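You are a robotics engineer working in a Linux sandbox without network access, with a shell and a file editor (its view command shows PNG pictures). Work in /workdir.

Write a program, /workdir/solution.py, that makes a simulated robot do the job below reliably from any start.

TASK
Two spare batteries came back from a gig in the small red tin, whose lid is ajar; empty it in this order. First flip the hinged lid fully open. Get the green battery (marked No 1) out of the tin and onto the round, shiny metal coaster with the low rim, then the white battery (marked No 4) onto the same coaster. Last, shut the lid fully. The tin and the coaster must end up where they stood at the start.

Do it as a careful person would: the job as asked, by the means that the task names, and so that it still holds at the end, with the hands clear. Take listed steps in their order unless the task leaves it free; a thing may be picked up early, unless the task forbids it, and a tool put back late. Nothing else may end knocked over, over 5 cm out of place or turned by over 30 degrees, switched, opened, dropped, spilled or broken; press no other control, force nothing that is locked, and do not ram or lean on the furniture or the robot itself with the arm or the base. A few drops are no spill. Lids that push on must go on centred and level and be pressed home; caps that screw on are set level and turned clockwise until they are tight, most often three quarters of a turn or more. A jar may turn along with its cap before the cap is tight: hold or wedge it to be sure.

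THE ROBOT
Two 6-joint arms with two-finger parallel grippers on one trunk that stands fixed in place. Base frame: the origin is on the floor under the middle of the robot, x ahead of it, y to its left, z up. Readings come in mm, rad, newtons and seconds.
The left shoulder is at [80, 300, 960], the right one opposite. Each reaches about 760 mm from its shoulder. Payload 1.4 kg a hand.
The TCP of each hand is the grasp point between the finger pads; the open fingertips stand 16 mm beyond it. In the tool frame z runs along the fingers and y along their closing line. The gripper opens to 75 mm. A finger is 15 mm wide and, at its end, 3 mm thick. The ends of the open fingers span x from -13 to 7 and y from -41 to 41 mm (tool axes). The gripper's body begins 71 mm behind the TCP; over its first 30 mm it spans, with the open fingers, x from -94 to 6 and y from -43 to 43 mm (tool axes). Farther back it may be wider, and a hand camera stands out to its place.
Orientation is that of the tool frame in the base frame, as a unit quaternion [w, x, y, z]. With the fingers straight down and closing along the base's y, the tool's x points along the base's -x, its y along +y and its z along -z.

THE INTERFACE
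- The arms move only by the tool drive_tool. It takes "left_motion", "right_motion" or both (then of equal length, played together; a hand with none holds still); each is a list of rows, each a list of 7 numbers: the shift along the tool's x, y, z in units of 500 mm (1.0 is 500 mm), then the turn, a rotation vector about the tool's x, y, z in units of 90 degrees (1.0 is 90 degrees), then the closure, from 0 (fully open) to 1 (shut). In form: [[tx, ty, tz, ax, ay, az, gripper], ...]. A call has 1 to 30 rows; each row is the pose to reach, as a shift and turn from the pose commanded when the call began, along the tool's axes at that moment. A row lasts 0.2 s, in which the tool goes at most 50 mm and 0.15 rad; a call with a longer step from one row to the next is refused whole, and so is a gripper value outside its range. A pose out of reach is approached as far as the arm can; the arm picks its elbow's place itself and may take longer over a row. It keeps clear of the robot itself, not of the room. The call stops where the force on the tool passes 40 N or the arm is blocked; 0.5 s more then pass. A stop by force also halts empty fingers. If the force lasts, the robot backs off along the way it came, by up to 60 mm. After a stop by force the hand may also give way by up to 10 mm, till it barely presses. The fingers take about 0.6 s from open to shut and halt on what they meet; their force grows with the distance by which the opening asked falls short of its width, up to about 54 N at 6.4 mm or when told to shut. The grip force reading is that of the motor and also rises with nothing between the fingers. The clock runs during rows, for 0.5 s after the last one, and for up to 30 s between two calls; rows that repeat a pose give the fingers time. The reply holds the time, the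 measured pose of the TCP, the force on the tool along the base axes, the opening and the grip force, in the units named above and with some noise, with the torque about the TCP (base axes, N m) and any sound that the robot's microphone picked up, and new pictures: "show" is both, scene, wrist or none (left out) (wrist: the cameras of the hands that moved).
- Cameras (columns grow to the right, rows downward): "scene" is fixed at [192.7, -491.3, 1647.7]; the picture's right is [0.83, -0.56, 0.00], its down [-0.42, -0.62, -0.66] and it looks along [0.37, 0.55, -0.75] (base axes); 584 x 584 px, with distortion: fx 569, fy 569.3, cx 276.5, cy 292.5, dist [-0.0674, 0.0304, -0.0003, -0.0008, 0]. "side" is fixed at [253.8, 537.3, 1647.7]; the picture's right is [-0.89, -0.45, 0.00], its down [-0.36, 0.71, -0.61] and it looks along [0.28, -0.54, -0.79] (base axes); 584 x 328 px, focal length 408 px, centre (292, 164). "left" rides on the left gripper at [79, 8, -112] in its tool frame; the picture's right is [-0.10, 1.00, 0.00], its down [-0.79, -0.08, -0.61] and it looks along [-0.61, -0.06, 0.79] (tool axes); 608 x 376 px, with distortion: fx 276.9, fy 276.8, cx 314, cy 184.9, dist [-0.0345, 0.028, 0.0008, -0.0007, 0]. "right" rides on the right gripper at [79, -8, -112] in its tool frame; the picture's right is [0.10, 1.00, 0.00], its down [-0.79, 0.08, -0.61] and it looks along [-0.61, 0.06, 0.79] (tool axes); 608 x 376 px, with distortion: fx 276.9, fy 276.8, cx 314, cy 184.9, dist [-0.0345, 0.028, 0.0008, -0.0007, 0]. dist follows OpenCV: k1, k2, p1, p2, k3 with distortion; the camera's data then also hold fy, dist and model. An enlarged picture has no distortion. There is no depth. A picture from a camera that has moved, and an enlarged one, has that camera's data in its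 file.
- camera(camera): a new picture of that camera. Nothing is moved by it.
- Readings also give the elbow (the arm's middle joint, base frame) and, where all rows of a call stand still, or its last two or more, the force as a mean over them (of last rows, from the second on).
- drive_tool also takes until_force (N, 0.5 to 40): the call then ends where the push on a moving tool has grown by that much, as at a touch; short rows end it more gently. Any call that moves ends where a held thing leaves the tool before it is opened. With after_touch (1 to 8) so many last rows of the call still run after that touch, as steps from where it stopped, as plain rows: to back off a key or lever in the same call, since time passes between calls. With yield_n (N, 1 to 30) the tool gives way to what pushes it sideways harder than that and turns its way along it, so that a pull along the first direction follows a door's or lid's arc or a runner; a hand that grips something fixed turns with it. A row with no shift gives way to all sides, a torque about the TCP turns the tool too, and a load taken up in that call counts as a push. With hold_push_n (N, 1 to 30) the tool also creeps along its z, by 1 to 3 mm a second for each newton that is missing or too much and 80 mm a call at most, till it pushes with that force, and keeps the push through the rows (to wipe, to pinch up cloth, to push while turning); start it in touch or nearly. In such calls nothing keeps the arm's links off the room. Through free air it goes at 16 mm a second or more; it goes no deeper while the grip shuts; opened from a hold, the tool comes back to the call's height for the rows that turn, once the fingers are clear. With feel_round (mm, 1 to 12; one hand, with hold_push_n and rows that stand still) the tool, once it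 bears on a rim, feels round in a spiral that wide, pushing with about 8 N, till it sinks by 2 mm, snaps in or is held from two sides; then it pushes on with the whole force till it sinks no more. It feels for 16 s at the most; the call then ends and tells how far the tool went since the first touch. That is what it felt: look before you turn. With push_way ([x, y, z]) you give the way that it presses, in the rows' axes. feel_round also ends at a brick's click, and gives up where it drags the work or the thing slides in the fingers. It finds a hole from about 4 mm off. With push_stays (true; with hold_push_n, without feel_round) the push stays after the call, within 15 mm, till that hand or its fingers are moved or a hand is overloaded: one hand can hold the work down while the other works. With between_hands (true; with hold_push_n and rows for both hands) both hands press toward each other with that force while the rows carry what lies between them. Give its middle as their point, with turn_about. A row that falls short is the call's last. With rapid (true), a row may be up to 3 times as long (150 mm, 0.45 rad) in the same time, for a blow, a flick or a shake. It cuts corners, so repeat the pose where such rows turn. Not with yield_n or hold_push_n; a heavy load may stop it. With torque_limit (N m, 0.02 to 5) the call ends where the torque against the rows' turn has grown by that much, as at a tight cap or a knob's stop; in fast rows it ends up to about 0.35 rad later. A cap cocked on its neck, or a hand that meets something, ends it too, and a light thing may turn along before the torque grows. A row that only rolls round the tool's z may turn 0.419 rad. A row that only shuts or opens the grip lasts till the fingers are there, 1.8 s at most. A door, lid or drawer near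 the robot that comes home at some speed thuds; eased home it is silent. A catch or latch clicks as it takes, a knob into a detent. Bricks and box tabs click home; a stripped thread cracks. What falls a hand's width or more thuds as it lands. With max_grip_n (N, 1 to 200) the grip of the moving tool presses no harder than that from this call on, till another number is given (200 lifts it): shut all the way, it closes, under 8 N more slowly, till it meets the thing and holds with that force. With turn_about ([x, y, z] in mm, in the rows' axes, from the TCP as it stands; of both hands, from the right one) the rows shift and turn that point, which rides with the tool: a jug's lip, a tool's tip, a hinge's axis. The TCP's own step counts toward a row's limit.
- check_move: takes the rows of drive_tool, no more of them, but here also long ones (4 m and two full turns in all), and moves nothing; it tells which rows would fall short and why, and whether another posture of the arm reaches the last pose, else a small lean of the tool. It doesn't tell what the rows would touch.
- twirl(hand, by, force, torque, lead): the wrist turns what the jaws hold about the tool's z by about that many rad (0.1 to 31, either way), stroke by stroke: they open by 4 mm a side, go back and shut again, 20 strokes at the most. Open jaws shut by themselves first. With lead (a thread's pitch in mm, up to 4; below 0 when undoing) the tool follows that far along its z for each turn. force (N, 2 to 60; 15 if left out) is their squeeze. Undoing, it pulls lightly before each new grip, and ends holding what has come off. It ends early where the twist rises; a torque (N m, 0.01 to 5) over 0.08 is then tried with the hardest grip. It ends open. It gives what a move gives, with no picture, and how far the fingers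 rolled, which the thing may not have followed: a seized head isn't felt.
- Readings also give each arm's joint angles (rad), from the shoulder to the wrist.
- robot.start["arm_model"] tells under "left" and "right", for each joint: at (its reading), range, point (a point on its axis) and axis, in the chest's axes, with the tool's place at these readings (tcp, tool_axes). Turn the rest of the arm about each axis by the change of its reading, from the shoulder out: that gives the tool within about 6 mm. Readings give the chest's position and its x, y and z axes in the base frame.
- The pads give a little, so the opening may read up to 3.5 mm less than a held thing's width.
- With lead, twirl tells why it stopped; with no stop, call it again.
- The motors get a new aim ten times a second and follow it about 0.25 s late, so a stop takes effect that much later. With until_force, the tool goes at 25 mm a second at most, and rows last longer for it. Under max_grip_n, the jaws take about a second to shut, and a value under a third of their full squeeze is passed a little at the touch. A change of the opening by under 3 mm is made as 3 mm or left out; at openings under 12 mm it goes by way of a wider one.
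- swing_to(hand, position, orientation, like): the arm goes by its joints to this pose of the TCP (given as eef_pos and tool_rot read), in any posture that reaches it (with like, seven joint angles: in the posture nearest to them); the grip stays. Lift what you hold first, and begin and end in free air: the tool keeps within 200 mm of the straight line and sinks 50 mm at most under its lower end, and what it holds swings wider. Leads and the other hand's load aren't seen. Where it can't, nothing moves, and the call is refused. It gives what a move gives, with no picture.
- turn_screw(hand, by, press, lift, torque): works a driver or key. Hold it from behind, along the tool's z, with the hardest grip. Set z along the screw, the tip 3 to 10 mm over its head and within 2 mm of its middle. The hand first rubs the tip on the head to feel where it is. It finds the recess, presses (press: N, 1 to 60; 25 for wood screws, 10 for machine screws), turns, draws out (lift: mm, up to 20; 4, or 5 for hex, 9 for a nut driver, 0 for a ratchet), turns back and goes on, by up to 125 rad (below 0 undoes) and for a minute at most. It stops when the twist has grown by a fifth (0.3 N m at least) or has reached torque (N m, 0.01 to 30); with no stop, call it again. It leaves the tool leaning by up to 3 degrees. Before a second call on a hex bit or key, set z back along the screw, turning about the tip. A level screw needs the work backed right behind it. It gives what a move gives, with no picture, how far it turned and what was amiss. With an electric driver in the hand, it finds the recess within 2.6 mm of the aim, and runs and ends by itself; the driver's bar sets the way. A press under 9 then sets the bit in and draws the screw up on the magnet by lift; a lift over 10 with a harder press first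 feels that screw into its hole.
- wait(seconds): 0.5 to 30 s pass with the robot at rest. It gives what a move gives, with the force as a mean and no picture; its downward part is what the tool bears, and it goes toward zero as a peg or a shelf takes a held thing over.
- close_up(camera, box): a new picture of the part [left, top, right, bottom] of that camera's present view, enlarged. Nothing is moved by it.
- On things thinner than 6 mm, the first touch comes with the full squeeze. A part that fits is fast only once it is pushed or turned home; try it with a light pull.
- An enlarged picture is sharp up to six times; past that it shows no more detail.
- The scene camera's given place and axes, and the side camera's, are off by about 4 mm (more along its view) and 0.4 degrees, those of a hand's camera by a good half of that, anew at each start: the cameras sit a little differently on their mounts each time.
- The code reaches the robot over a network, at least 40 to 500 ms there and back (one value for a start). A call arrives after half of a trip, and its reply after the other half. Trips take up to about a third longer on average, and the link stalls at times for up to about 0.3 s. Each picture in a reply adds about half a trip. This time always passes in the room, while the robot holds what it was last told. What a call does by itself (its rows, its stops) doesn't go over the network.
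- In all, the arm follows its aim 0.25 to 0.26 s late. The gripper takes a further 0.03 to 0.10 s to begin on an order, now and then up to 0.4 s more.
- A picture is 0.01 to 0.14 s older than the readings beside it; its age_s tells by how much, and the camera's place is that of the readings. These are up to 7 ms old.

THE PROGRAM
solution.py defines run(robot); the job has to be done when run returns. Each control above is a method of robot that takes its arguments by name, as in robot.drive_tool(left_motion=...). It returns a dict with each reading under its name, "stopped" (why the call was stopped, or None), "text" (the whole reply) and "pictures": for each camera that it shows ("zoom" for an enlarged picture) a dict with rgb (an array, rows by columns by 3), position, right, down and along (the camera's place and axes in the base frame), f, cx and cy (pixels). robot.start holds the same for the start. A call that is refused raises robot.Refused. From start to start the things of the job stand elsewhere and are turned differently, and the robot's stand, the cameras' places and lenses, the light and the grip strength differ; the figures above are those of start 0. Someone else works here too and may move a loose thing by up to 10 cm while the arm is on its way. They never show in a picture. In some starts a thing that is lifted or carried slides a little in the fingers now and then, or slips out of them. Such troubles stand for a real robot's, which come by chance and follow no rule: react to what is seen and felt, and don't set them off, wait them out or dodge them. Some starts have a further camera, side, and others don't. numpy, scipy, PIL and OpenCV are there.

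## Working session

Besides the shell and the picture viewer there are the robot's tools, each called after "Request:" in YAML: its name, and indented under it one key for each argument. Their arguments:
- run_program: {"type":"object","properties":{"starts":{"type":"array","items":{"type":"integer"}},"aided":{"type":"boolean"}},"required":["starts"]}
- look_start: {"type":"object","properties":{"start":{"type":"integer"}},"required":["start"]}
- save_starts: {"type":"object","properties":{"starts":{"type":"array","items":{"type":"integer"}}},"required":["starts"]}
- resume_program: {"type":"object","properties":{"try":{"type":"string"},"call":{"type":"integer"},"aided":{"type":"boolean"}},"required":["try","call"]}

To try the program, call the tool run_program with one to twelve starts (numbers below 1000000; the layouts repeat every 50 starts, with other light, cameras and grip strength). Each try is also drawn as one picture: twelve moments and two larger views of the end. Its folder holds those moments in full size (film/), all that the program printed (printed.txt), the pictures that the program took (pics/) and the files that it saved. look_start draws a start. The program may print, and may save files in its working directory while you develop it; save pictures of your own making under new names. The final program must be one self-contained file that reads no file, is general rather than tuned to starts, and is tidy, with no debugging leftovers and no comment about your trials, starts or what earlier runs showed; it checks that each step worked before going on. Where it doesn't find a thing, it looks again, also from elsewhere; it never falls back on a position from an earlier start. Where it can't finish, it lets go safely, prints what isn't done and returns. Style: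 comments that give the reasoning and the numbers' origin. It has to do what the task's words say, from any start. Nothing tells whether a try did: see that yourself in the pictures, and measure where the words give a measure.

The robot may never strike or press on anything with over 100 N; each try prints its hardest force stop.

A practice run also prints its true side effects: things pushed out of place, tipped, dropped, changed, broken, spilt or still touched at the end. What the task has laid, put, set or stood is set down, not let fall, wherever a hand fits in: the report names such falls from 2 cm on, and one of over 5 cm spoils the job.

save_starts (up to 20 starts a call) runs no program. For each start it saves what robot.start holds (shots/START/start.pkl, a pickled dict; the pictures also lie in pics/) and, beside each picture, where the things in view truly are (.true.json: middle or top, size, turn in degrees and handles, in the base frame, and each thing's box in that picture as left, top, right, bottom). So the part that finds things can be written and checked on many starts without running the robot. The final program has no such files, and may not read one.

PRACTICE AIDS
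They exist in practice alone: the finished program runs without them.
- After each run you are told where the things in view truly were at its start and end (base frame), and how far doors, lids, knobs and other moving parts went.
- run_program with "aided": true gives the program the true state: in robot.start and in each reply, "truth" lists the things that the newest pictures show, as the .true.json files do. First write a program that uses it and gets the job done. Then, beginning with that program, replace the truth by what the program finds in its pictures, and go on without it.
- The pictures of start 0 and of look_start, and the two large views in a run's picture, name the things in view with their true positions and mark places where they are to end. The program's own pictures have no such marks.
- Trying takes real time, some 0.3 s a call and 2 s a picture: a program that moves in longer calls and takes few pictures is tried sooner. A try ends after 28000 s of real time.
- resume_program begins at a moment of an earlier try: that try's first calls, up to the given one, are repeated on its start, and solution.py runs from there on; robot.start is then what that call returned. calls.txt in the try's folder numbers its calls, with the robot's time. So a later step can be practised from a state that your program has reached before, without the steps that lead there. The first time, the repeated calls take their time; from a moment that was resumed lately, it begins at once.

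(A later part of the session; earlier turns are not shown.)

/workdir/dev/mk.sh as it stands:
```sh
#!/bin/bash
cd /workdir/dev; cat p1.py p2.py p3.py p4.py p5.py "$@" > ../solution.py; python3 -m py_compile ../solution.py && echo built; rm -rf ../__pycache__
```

```bash
cd /workdir/dev; cat p3.py
```

```text
# ----------------------------------------------------------------------------- planning
# Planners return true poses. Costs are in rough units: 1 is a slight drawback, 10 a risk.

def joints_for(x, hand, T):
    """The joint readings at which the tool really is at T."""
    error = x[ERRORS[hand]]
    return joints(hand, inv(nudge(error[6:], arm_base(hand))) @ T) - error[:6]


def lifted(hand, q, height):
    """The tool raised by the shoulder alone: always in reach, and near the desk it is straight up."""
    out = norm((forward(hand, q)[..., :3, 3] - arm_base(hand))[..., :2]) - SHOULDER_OUT
    return q - np.asarray(height / out)[..., None] * np.eye(6)[1]


def bearing(hand, point):
    x, y = point[:2] - arm_base(hand)[:2]
    return np.arctan2(y, x)


def box_skin(box, step):
    """Points on a box's faces; a box thinner than a third of the step gets one layer."""
    axes = [np.linspace(a, b, int(np.ceil((b - a) / step)) + 1) if b - a > step / 3 else [(a + b) / 2]
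            for a, b in box.T]
    points = np.stack(grid(*axes), 1)
    return points[np.any([np.isin(points[:, i], (axis[0], axis[-1])) for i, axis in enumerate(axes)], 0)]


TIN_WALLS = np.array([p for p in box_skin(TIN_BOX, 5.0) if (np.abs(p[:2]) == TIN_BOX[1, :2]).any()])
LID_SKIN = np.vstack([box_skin(box, 5.0) for box in LID_BOXES])


def lid_balls(x, angle):
    return with_radius(carry(tin_frame(x) @ lid_frame(angle), LID_SKIN), 0.6)


def obstacles(x, batteries=(), with_lid=True):
    """The tin and the batteries as balls. The coaster counts as a raised part of the floor."""
    balls = [with_radius(carry(tin_frame(x), TIN_WALLS), 0.5)]
    return np.vstack(balls + [lid_balls(x, x[LID])] * with_lid + [battery.balls() for battery in batteries])


def headroom(x, T, balls, margin=0.0):
    """How high the lowest of some balls that ride on the tool is above what lies under it."""
    points = carry(T, balls[:, :3])
    return (points[..., 2] - balls[:, 3] - floor_under(x, points, margin)).min(-1)


def gap(hand, width, T, balls, held=None):
    """Least distance from the hand, and the battery that it holds, to the balls."""
    points = ((balls[:, :3] - T[..., None, :3, 3]) @ T[..., :3, :3]).astype(np.float32)
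    distance = hand_distance(hand, width, points)
    if held:
        distance = np.minimum(distance, held.distance(points))
    return (distance - balls[:, 3]).min(-1)


def clearance(x, hand, width, T, balls, held=None):
    outline = np.vstack([finger_outline(width), bulk_outline(hand)] + ([held.balls()] if held else []))
    return np.minimum(gap(hand, width, T, balls, held), headroom(x, T, outline))


def squeeze(room, scale):
    """The cost of having only this much room: 10 at none, and not allowed below that."""
    return np.where(room >= 0, 10 * np.exp(-np.maximum(room, 0) / scale), np.inf)


def strain(x, hand, T):
    """The cost of nearing a joint's limit, which leaves no room to correct the pose."""
    q = joints_for(x, hand, T)
    return 0.5 * squeeze(np.minimum(q - JOINT_LOW, JOINT_HIGH - q).min(-1), 0.12)


def cheapest(cost, slow_cost, most=600):
    """The least total and its index. The slow part is only worked out where it can matter."""
    order = np.argsort(cost)[:most]
    best = np.inf, 0
    for k in range(0, len(order), 40):
        index = order[k:k + 40]
        if cost[index[0]] >= best[0]:
            break
        total = cost[index] + slow_cost(index)
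        best = min(best, (total.min(), index[total.argmin()]))
    return best


def fill_in(hand, via, step):
    """Joint angles along straight lines through the via points, one for each row of a move."""
    path = []
    for a, b in zip(via, via[1:]):
        T = forward(hand, np.linspace(a, b, 9))
        parts = inv(T[:-1]) @ T[1:]
        # 0.11 rad a row leaves room for corrections under the limit of 0.15.
        count = int(8 * max(norm(parts[:, :3, 3]).max() / step, norm(to_rotvec(parts[:, :3, :3])).max() / 0.11)) + 1
        path += list(np.linspace(a, b, count + 1)[1:])


def plan_route(x, hand, start, end, width, balls, held, room):
    """Via points for the lowest way that keeps `room` mm clear, or as much as its ends have."""
    best = -np.inf, None
    for rise, fall in sorted(itertools.product((0, 15, 35, 70, 120), repeat=2), key=sum):
        via = [start, lifted(hand, start, rise), lifted(hand, end, fall), end]
        T = true_pose(x, hand, np.vstack([start, fill_in(hand, via, 10.0)]))
        free = clearance(x, hand, width, T, balls, held)
        need = np.minimum(*(free[k] - 1 + 0.25 * norm(T[:, :3, 3] - T[k, :3, 3]) for k in (0, -1)))
        best = max(best, ((free - np.minimum(need, room)).min(), via), key=lambda way: way[0])
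        if best[0] >= 0:
            break
    return best[1]


def plan_look(x, hand, q, target, balls, room, shunned):
    """A pose from which the hand's camera sees the target well, past the fingers and the lid.

    The camera keeps away from the shunned places, from where looking has led nowhere before.
    """
    heading, lean, roll, distance = grid(deg(np.arange(-40, 41, 20)), deg(np.arange(0, 81, 10)),
                                         deg(np.arange(-100, 101, 25)), [190, 230, 280, 350, 420])
    R = attitude(bearing(hand, target) + heading, lean, roll)
    mount = camera_mount(hand)
    # 18 degrees above the picture's middle: the fingers fill its lower half.
    sight = R @ (mount[:3, :3] @ [0, -np.sin(deg(18)), np.cos(deg(18))])
    eye = target - distance[:, None] * sight
    T = pose(R, eye - R @ mount[:3, 3])
    hidden = hits_box(tin_frame(x) @ lid_frame(x[LID]), LID_BOXES[0] * 1.2, target, -sight) & (x[LID] > deg(60))
    cost = (strain(x, hand, T) + 8 * (1 + sight[:, 2]) + distance / 80 + 10 * hidden
            + 0.4 * np.abs(joints_for(x, hand, T) - q).sum(1)
            + sum(4 * np.exp(-(norm(eye - place) / 50)**2) for place in shunned)
            + 0.1 * np.maximum(T[:, 0, 3] - target[0], 0))       # things stand at the back of the desk
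    total, k = cheapest(cost + squeeze(headroom(x, T, finger_outline(FULL_WIDTH)) - room, 5),
                        lambda i: squeeze(clearance(x, hand, FULL_WIDTH, T[i], balls) - room, 5))
    return total, T[k]


def finger_skin():
    """Points on the last 40 mm of the shut fingers."""
    z, across, side = grid(np.arange(16, -25, -2.5), np.linspace(0, 1, 6), [-1, 1])
    flare, thick = np.interp(z, FINGER_Z, FINGER_FLARE), np.interp(z, FINGER_Z, FINGER_THICK)
    return np.stack([FINGER_EDGE + across * (flare - FINGER_EDGE), side * thick, z], 1)


def plan_stroke(x, hand, batteries, goal):
    """Poses that turn the lid to the goal angle with the shut fingers: four to come, the stroke, four to go.

    The hand keeps its attitude while its tip follows one spot of the lid round the hinge.
    It comes and goes along its own axis: being tapered, the fingers touch nothing that way.
    """
    way = np.sign(goal - x[LID])                   # opening pushes from inside, shutting from outside
    angles = np.linspace(x[LID], goal, 2 + int(abs(goal - x[LID]) / deg(13)))
    lids = tin_frame(x) @ lid_frame(angles)
    # The spots lie at least 12 mm inside the lid's edges, so that the tip can't slip off.
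    heading, lean, roll, along, lever = grid(deg(np.arange(-45, 46, 15)), deg(np.arange(10, 81, 10)),
                                             deg(np.arange(-100, 101, 25)), [-34, -17, 0, 17, 34], [44, 52])
    R = attitude(bearing(hand, x[TIN]) + heading, lean, roll)
    T = pose(R, carry(lids, np.stack([along, -lever, 0 * lever], 1)) - R @ FINGERTIP)
    keep = np.isfinite(strain(x, hand, T[[0, -1]]).max(0)) & (headroom(x, T[[0, -1]], bulk_outline(hand)).min(0) > 0)
    T, along, lever = T[:, keep], along[keep], lever[keep]

    # Back each pose off along the lid's normal till the fingers just touch the lid.
    depth = np.zeros(T.shape[:2])
    for k, lid in enumerate(lids):
        skin = carry(inv(lid) @ T[k], finger_skin())
        for low, high in LID_BOXES:
            over = ((skin[..., :2] > low[:2] - 1.2) & (skin[..., :2] < high[:2] + 1.2)).all(-1)
            face = low[2] if way > 0 else high[2]
            depth[k] = np.maximum(depth[k], (over * way * (skin[..., 2] - face)).max(-1))
    push = way * lids[:, None, :3, 2]
    T = shifted(T, -depth[..., None] * push)
    stand_off = 4.0
    near = shifted(T, -stand_off * push)
    back = [pose(np.eye(3), [0, 0, -k]) for k in (15, 30, 50)]
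    coming, going = ([near[k]] + [near[k] @ shift for shift in back] for k in (0, -1))
    path = np.array([*coming[::-1], *T, *going])
    fixed = obstacles(x, batteries, with_lid=False)

    def slow_cost(i):
        # Standing off should open a like gap; where it doesn't, the touch is a glancing one.
        loose = np.min([gap(hand, 0, near[k, i], lid_balls(x, angles[k])) for k in (0, len(angles) // 2, -1)], 0)
        outside = np.minimum(*(gap(hand, 0, path[k, i], lid_balls(x, angles[k])) for k in (0, -1)))
        free = gap(hand, 0, path[[1, 2, 3, 4, 5, -6, -5], :][:, i], fixed).min(0)
        return squeeze(loose - 1, 2) + squeeze(free - 1, 3) + squeeze(outside - 6, 5)

    cost = (strain(x, hand, path).max(0) + squeeze(headroom(x, path, bulk_outline(hand)).min(0), 6)
            + 0.15 * depth.max(0) + 0.15 * depth[-1] + np.abs(along) / 40 + 60 / lever)
    total, k = cheapest(cost, slow_cost)
    return total, path[:, k] if np.isfinite(total) else None


PAD = np.array([0.0, 0.0, 10.0])        # the middle of the fingers' contact with a lying battery
RELEASE_WIDTH = 17.8                    # narrow, but the jaws may leave out a change of under 3 mm
BACKING_WIDTH = 27.0                    # the hand strays by up to 5 mm as it backs off along a battery
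SLIGHT_OVERHANG = 2.0                   # an end that sticks out no more than this is left so
HOVER = 30.0                            # clears the tin's wall by 12 mm
PLAIN_BATTERY = Battery(np.zeros(3), np.eye(3)[0])      # a battery in its own frame


class Grip:
    """A way to hold a lying battery: the fingers lean out along it, with their tips on the floor.

    The battery's middle sticks out by `offset` beyond the fingers, which adds to the reach.
    """

    def __init__(self, hand, lean, offset):
        R = attitude(0.0, lean)
        self.hand = hand
        # The tool's pose in the battery's frame, and the battery in the tool's.
        self.pose = pose(R, [-offset - R[0] @ PAD, 0, -CELL_RADIUS - R[2] @ [FINGER_EDGE, 0, FINGERTIP[2]]])
        self.battery = PLAIN_BATTERY.moved(inv(self.pose))
        # How far the fingers reach forward past the battery's near end.
        self.overlap = CELL_HALF + carry(self.pose, NOSE)[0, 0]
        # Moderate leans leave the camera most room and view; central grips hold best.
        self.cost = abs(lean - deg(30)) / deg(25) + (offset / 15)**2


GRIPS = [Grip(*entry) for entry in itertools.product(SIDE, deg([15, 25, 35, 43, 50]), (-15, -8, 0, 9, 15, 21))]


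def descent(x, hand, T):
    """The poses that the tool passes on its way down to T."""
    return true_pose(x, hand, np.array([lifted(hand, joints_for(x, hand, T), rise) for rise in (0, 8, 18, HOVER)]))


def plan_pick(x, grip, battery, others):
    """The cost, tool pose and opening for taking a battery with a given grip."""
    # A hand that is a little askew or aside still works: closing brings the battery into line.
    end, skew, aside, width = grid([-1, 1], deg([0, -7, 7, -14, 14, -22, 22]), [0, -1.5, 1.5, -3, 3], [20.0, 24.0, 32.0])
    hand, axis = grip.hand, end[:, None] * battery.axis
    pad = carry(grip.pose, PAD[None])[0, 0]
    R = turn(2, np.arctan2(axis[:, 1], axis[:, 0]) + skew)
    T = pose(R, battery.centre + pad * (axis - R[:, :, 0]) + aside[:, None] * R[:, :, 1]) @ grip.pose
    fixed = obstacles(x)

    def slow_cost(i):
        cost = squeeze(gap(hand, width[i, None], descent(x, hand, T[i]), fixed).min(0), 3)
        # What counts is that the tips get past the batteries' widest part. They roll aside, so 2 mm of overlap can do.
        for cell in (battery, *others):
            cost += 2 * squeeze(gap(hand, width[i, None], shifted(T[i], 5 * UP), cell.balls()) + 2, 1.5)
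        return cost

    cost = (grip.cost + strain(x, hand, T) + squeeze(headroom(x, T, bulk_outline(hand)), 4)
            + 12 * np.abs(skew) + np.abs(aside) / 4)
    total, k = cheapest(cost, slow_cost)
    return total, T[k], width[k]


def overhang(x, frames):
    """How far the near end of a battery with this frame sticks out over the coaster's edge."""
    return norm(frames[..., :2, 3] - CELL_HALF * frames[..., :2, 0] - x[COASTER]) - COASTER_RADIUS


def plan_release(x, grip, spots, spot_cost, others):
    """The cost and tool pose for laying a held battery on one of the spots (battery frames).

    Upright, the hand's camera meets the desk before the arm is at full stretch. Twisting the
    hand about the battery adds up to 70 mm of reach, but then the lower fingertip props the
    battery up, and let go it rolls till the upper fingertip stops it. Beyond about 25 degrees
    that one is too high, unless the fingers stay outside the coaster's edge and can go lower.
    """
    twists = deg([0, 12, 20, 26, 31, 35, 40, 45, 50])
    k, twist, slope = grid(np.arange(len(spots)), np.r_[twists, -twists[1:]], deg([0, -3, -6]))
    hand, T = grip.hand, spots[k] @ pose(turn(1, slope) @ turn(0, twist), np.zeros(3)) @ grip.pose
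    keep = np.isfinite(strain(x, hand, T))
    T, k, twist, slope = T[keep], k[keep], twist[keep], slope[keep]
    # The ends of the fingers; the coaster's edge may be 2.5 mm nearer to them than it seems.
    ends = finger_slices(RELEASE_WIDTH)[:, -1]
    tips = np.linspace(ends[:, :2], ends[:, 2:], 6, axis=1).reshape(2, -1, 3)
    resting = -headroom(x, T, grip.battery.balls())
    propped = np.maximum(-headroom(x, T, with_radius(tips.reshape(-1, 3), 0.0), 2.5) - resting, 0)
    roll_way = (propped * np.tan(twist))[:, None] * spots[k, :3, 1]
    T = shifted(T, (resting + propped)[:, None] * UP - roll_way)
    upper_tip = np.maximum(*(carry(T, tip)[..., 2].min(1) for tip in tips)) - floor_under(x, spots[k, :3, 3])
    upper_tip += np.minimum(propped, 2.5)       # a finger that opens against the floor kicks the hand up
    widest = np.where(overhang(x, spots[k]) > SLIGHT_OVERHANG, BACKING_WIDTH, RELEASE_WIDTH)
    fixed = obstacles(x)

    def slow_cost(i):
        cost = squeeze(gap(hand, RELEASE_WIDTH, descent(x, hand, T[i]), fixed, grip.battery).min(0), 3)
        for other in others:
            cost += squeeze(gap(hand, widest[i, None], T[i], other.balls()), 2)
        return cost

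    cost = (spot_cost[k] + strain(x, hand, T) + 0.5 * squeeze(headroom(x, T, bulk_outline(hand)), 4)
            + 6 * twist**2 + 0.7 * propped + squeeze(2 * CELL_RADIUS - 2 - upper_tip, 1.5) + 18 * np.abs(slope))
    total, best = cheapest(cost, slow_cost)
    return total, T[best] if np.isfinite(total) else None


def coaster_spots(x, grip, others):
    """Places on the coaster and their costs. The first battery takes the far side, to leave room."""
    others = [other for other in others if on_coaster(x, other.centre)]
    askew, along, across = grid(deg(np.arange(-48, 49, 8)), [0, -6, -12, -17, -26, -29, -32],
                                [0, -6, 6, -11, 11, -15, 15, -19, 19] if others else [-8, 8, -12, 12])
    R = turn(2, bearing(grip.hand, x[COASTER]) + askew)
    middle = coaster_centre(x) + (COASTER_TOP + CELL_RADIUS) * UP
    spots = pose(R, middle + along[:, None] * R[:, :, 0] + across[:, None] * R[:, :, 1])
    # An end that sticks out over the edge takes a push, for which the fingers have to get behind it.
    cost = np.minimum(0.25 * squeeze(1 - overhang(x, spots), 4), grip.overlap**2 / 60)
    cost += squeeze(COASTER_RADIUS - 6 - np.hypot(along, across), 2.5)      # or the battery would tip
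    if others:
        lane = np.outer(np.linspace(4 - CELL_HALF, CELL_HALF + 10, 15), [1, 0, 0])      # with room for that push
        apart = others[0].distance(carry(spots, lane)).min(1) - CELL_RADIUS
        cost += (across / 18)**2 + squeeze(apart - 3, 3)
    else:
        cost += (12 - np.abs(across)) / 3 + np.where(across * askew > 0, np.inf, 0)
    return spots[np.isfinite(cost)], cost[np.isfinite(cost)]


def relay_spots(x, taker, others):
    """Places on the bare mat near the tin and the coaster where a grip can take over, and their costs."""
    ahead, aside, yaw = grid(np.arange(-120, 41, 20), np.arange(-100, 101, 25), deg(np.arange(-45, 46, 15)))
    places = (x[TIN] + x[COASTER]) / 2 + np.stack([ahead, aside], 1)
    things = np.array([x[TIN], x[COASTER]] + [other.centre[:2] for other in others if place_of(x, other.centre) == "mat"])
    apart = norm(places - things[:, None])
    # 90 mm leaves 10 mm past the tin's corner. The mat is only known to reach about as near as the things on it.
    keep = (apart.min(0) > 90) & (places[:, 0] > things[:2, 0].min() - 45)
    spots = pose(turn(2, yaw), np.column_stack([places, np.full(len(yaw), x[DESK] + CELL_RADIUS)]))[keep]
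    takeover = spots @ taker.pose
    cost = 2 * strain(x, taker.hand, takeover) + squeeze(gap(taker.hand, 32, takeover, obstacles(x)) - 5, 12)
    cost += apart[:2, keep].sum(0) / 150
    best = np.argsort(cost)[:80]
    return spots[best], cost[best]


def plan_carry(x, battery, others):
    """The grip to take a battery with, and the one to lay it on the coaster with.

    They differ where no one grip suits both ends; the battery then changes grips on the mat.
    Both are None where it can't be done.
    """
    picks = np.array([plan_pick(x, grip, battery, others)[0] for grip in GRIPS])
    releases = np.array([plan_release(x, grip, *coaster_spots(x, grip, others), others)[0] for grip in GRIPS])
    direct, taker = (picks + releases).argmin(), (releases + [grip.cost for grip in GRIPS]).argmin()
    # A battery that already lies on the mat is only laid there again if nothing else will do.
    detour = 1000 if place_of(x, battery.centre) == "mat" else 6
    if picks[direct] + releases[direct] < picks.min() + releases[taker] + detour:
        return GRIPS[direct], GRIPS[direct]
    if not np.isfinite(picks.min() + releases[taker]):
        return None, None
    spots = relay_spots(x, GRIPS[taker], others)
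    giver = min(np.argsort(picks)[:8], key=lambda k: picks[k] + plan_release(x, GRIPS[k], *spots, others)[0])
    return GRIPS[giver], GRIPS[taker]
```

```bash
cd /workdir/dev; cat dbg.py; cat film.py; ./mk.sh dbg.py film.py
```

```text
# ---------------- development only
import pickle,time,traceback
np.set_printoptions(suppress=True,linewidth=200,precision=1)
_n=[0];_G={}
def _draw(view,x,name,extra=(),outl=True):
    im=np.clip(view.rgb,0,255).astype(np.uint8)[...,::-1].copy();im[view.free==0]//=2
    for o in(tin_outline,coaster_outline)*outl:
        px,_=o(view,x)
        for u,v in px(x):cv2.circle(im,(int(u*8),int(v*8)),6,(0,255,0),-1,cv2.LINE_AA,3)
    for u,v in extra:cv2.circle(im,(int(u*8),int(v*8)),12,(255,0,255),-1,cv2.LINE_AA,3)
    _n[0]+=1;cv2.imwrite(f'd{_n[0]:02d}_{name}.jpg',im)
def _save(job,view,tag,**kw):
    raw=dict(view.raw);raw['rgb']=cv2.imencode('.png',np.ascontiguousarray(raw['rgb']))[1]
    d=dict(camera=view.camera,raw=raw,free=cv2.imencode('.png',view.free)[1],x=job.estimate.x,P=job.estimate.P,lids=job.lid_guesses,tag=tag,
           batteries={k:(b.centre,b.axis) for k,b in job.batteries.items()},truth=_G.get('truth'),**kw)
    if view.camera in SIDE:a=job.arms[view.camera];d.update(q=a.q,mount=a.mount,width=a.width,held=a.held and (a.held.centre,a.held.axis))
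    pickle.dump(d,open(f'v{_n[0]:02d}.pkl','wb'))
_vi=View.__init__
def _vinit(self,camera,picture,place):_vi(self,camera,picture,place);self.raw=picture
View.__init__=_vinit
_fit=Job.fit
def _f(self,thing,view,prior,any_yaw=False):
    _G['job']=self
    t=time.time();r=_fit(self,thing,view,prior,any_yaw);x=r[0].x
    _draw(view,x,thing+'_'+view.camera);_save(self,view,thing,prior=(prior.x,prior.P),any_yaw=any_yaw,fitted=(x,r[0].P))
    print(f'  [{_n[0]}] fit {thing} {view.camera} q {r[1]:.2f} s {r[2]:.1f} tin {x[TIN]} yaw {np.degrees(x[YAW])%360-360:.1f} lid {np.degrees(x[LID]):.1f} co {x[COASTER]} desk {x[DESK]:.1f} {time.time()-t:.1f}s')
    return r
Job.fit=_f
_fb=find_battery
def find_battery(view,x,colour,around,radius,last_axis=None):
    t=time.time();b,s=_fb(view,x,colour,around,radius,last_axis)
    if b:
        _draw(view,x,'b_'+colour,view.project(x,b.centre+np.array([-25,17.5,25])[:,None]*b.axis),False);_save(_G['job'],view,'battery',colour=colour,around=around,radius=radius,last_axis=last_axis,found=(b.centre,b.axis,s))
        tr=[np.array(k['centre']) for k in (_G.get('truth') or []) if 'battery' in k['name'] and 'centre' in k]
        tr=min(tr,key=lambda c:norm(c-b.centre)) if tr else None
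        print(f'  [{_n[0]}] {colour} {s:.2f} {place_of(x,b.centre)} {b.centre} yaw {np.degrees(np.arctan2(b.axis[1],b.axis[0])):.0f} true {tr} {time.time()-t:.1f}s')
    return b,s
_fo=Arm.follow
def _follow(self,via,step):
    try:_fo(self,via,step)
    finally:print(f'    {self.hand} to {forward(self.hand,via[-1])[:3,3]} miss {self.miss(via[-1])} w {self.width} t {self.t} F {self.F}')
Arm.follow=_follow
_so=Arm.set_opening
def _seto(self,width,**o):
    _so(self,width,**o);print(f'    open {width} -> {self.width} t {self.t}')
    if _G.get('film') and self.raised and true_pose(_G['job'].x,self.hand,self.q)[2,3]<975:
        j=_G['job'];p=true_pose(j.x,self.hand,self.q)[:3,3]
        for c in [self.hand]+j.fixed_cameras[:1]:
            v=j.close_up(c,p,60);_draw(v,j.x,'grip_'+c,(),False);_save(j,v,'grip')
            print(f'  [{_n[0]}] TRUE',[k['centre'] for k in (_G.get('truth') or []) if 'battery' in k['name'] or 'coaster' in k['name']])
Arm.set_opening=_seto
_rd=Arm.read
def _read(self,reply):
    _rd(self,reply);self.t=reply['t'];self.F=reply[self.hand+'_force']
    odd=[l for l in reply['text'].split('\n') if l.strip() and not l.startswith(('t:','left_','right_','chest')) and 'joints allow' not in l]
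    if odd and reply is not self.robot.start:print('TEXT',' | '.join(odd)[:300])
Arm.read=_read
def _gname(g):
    k=GRIPS.index(g)%30;return '%s %d/%d'%(g.hand,(15,25,35,43,50)[k//6],(-15,-8,0,9,15,21)[k%6])
_pc=plan_carry
def plan_carry(x,b,o):
    t=time.time();r=_pc(x,b,o);print(f'PLAN {_gname(r[0])} -> {_gname(r[1])} {time.time()-t:.1f}s' if r[0] else 'NO PLAN');return r
_pk=Job.pick
def _pick(self,colour,g,tk):
    c,T,w=plan_pick(self.x,g,self.batteries[colour],self.others(colour));print(f'PICK {colour} cost {c:.1f} w {w} at {T[:3,3]}');return _pk(self,colour,g,tk)
Job.pick=_pick
_ly=Job.lay
def _lay(self,giving_up=False):
    colour,g,tk=self.load;o=self.others(colour)
    c,T=plan_release(self.x,g,*(coaster_spots(self.x,g,o) if g is tk else relay_spots(self.x,tk,o)),o)
    if T is not None:
        B=T@inv(g.pose);print(f'LAY {colour} cost {c:.1f} at {B[:3,3]} yaw {np.degrees(np.arctan2(B[1,0],B[0,0])):.0f} twist {np.degrees(np.arcsin(B[2,1])):.0f} slope {np.degrees(np.arcsin(-B[2,0])):.0f}')
    return _ly(self,giving_up)
Job.lay=_lay
class _Proxy:
    def __init__(s,r):s._r=r;s.start=r.start;s.Refused=r.Refused
    def __getattr__(s,k):
        f=getattr(s._r,k)
        def g(**kw):
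            r=f(**kw)
            if r.get('truth'):_G['truth']=r['truth']['things'] if isinstance(r['truth'],dict) else r['truth']
            return r
        return g
_run=run
def run(robot):
    _run(_Proxy(robot))
def _tell(arm,tag):
    j=_G.get('job')
    if j and arm.raised:
        T=true_pose(j.x,arm.hand,arm.q);p=T[:3,3]
        if p[2]<(968 if arm.held else 995) and norm(p[:2]-j.x[COASTER])<90:
            v=j.close_up(arm.hand,np.r_[(p[:2]+j.x[COASTER])/2,945],70);_draw(v,j.x,'mv_'+arm.hand,(),False)
            tr=_G.get('truth') or []
            co=[k for k in tr if 'coaster' in k['name']]
            if co:
                c=np.array(co[0]['centre'])
                print(f'  [{_n[0]}] TRUE {tag}',' '.join(f"{np.array(k['centre'])-c*[1,1,0]} R{norm(np.array(k['centre'])[:2]-c[:2]):.0f} y{k['yaw']+90:.0f}" for k in tr if 'battery' in k['name'] and norm(np.array(k['centre'])-c)<80),'coaster',c[:2])
_fo2=Arm.follow
def _follow2(self,via,step):
    try:_fo2(self,via,step)
    finally:
        if step<=GENTLE or self.held or self.miss(via[-1])[2]>-99 and via[-1][1]<_G.get('q1',-9)-0.02:_tell(self,'move')
        _G['q1']=via[-1][1]
Arm.follow=_follow2
_so2=Arm.set_opening
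def _seto2(self,width,**o):
    _so2(self,width,**o)
    if width>0:_tell(self,'open')
Arm.set_opening=_seto2
built
```

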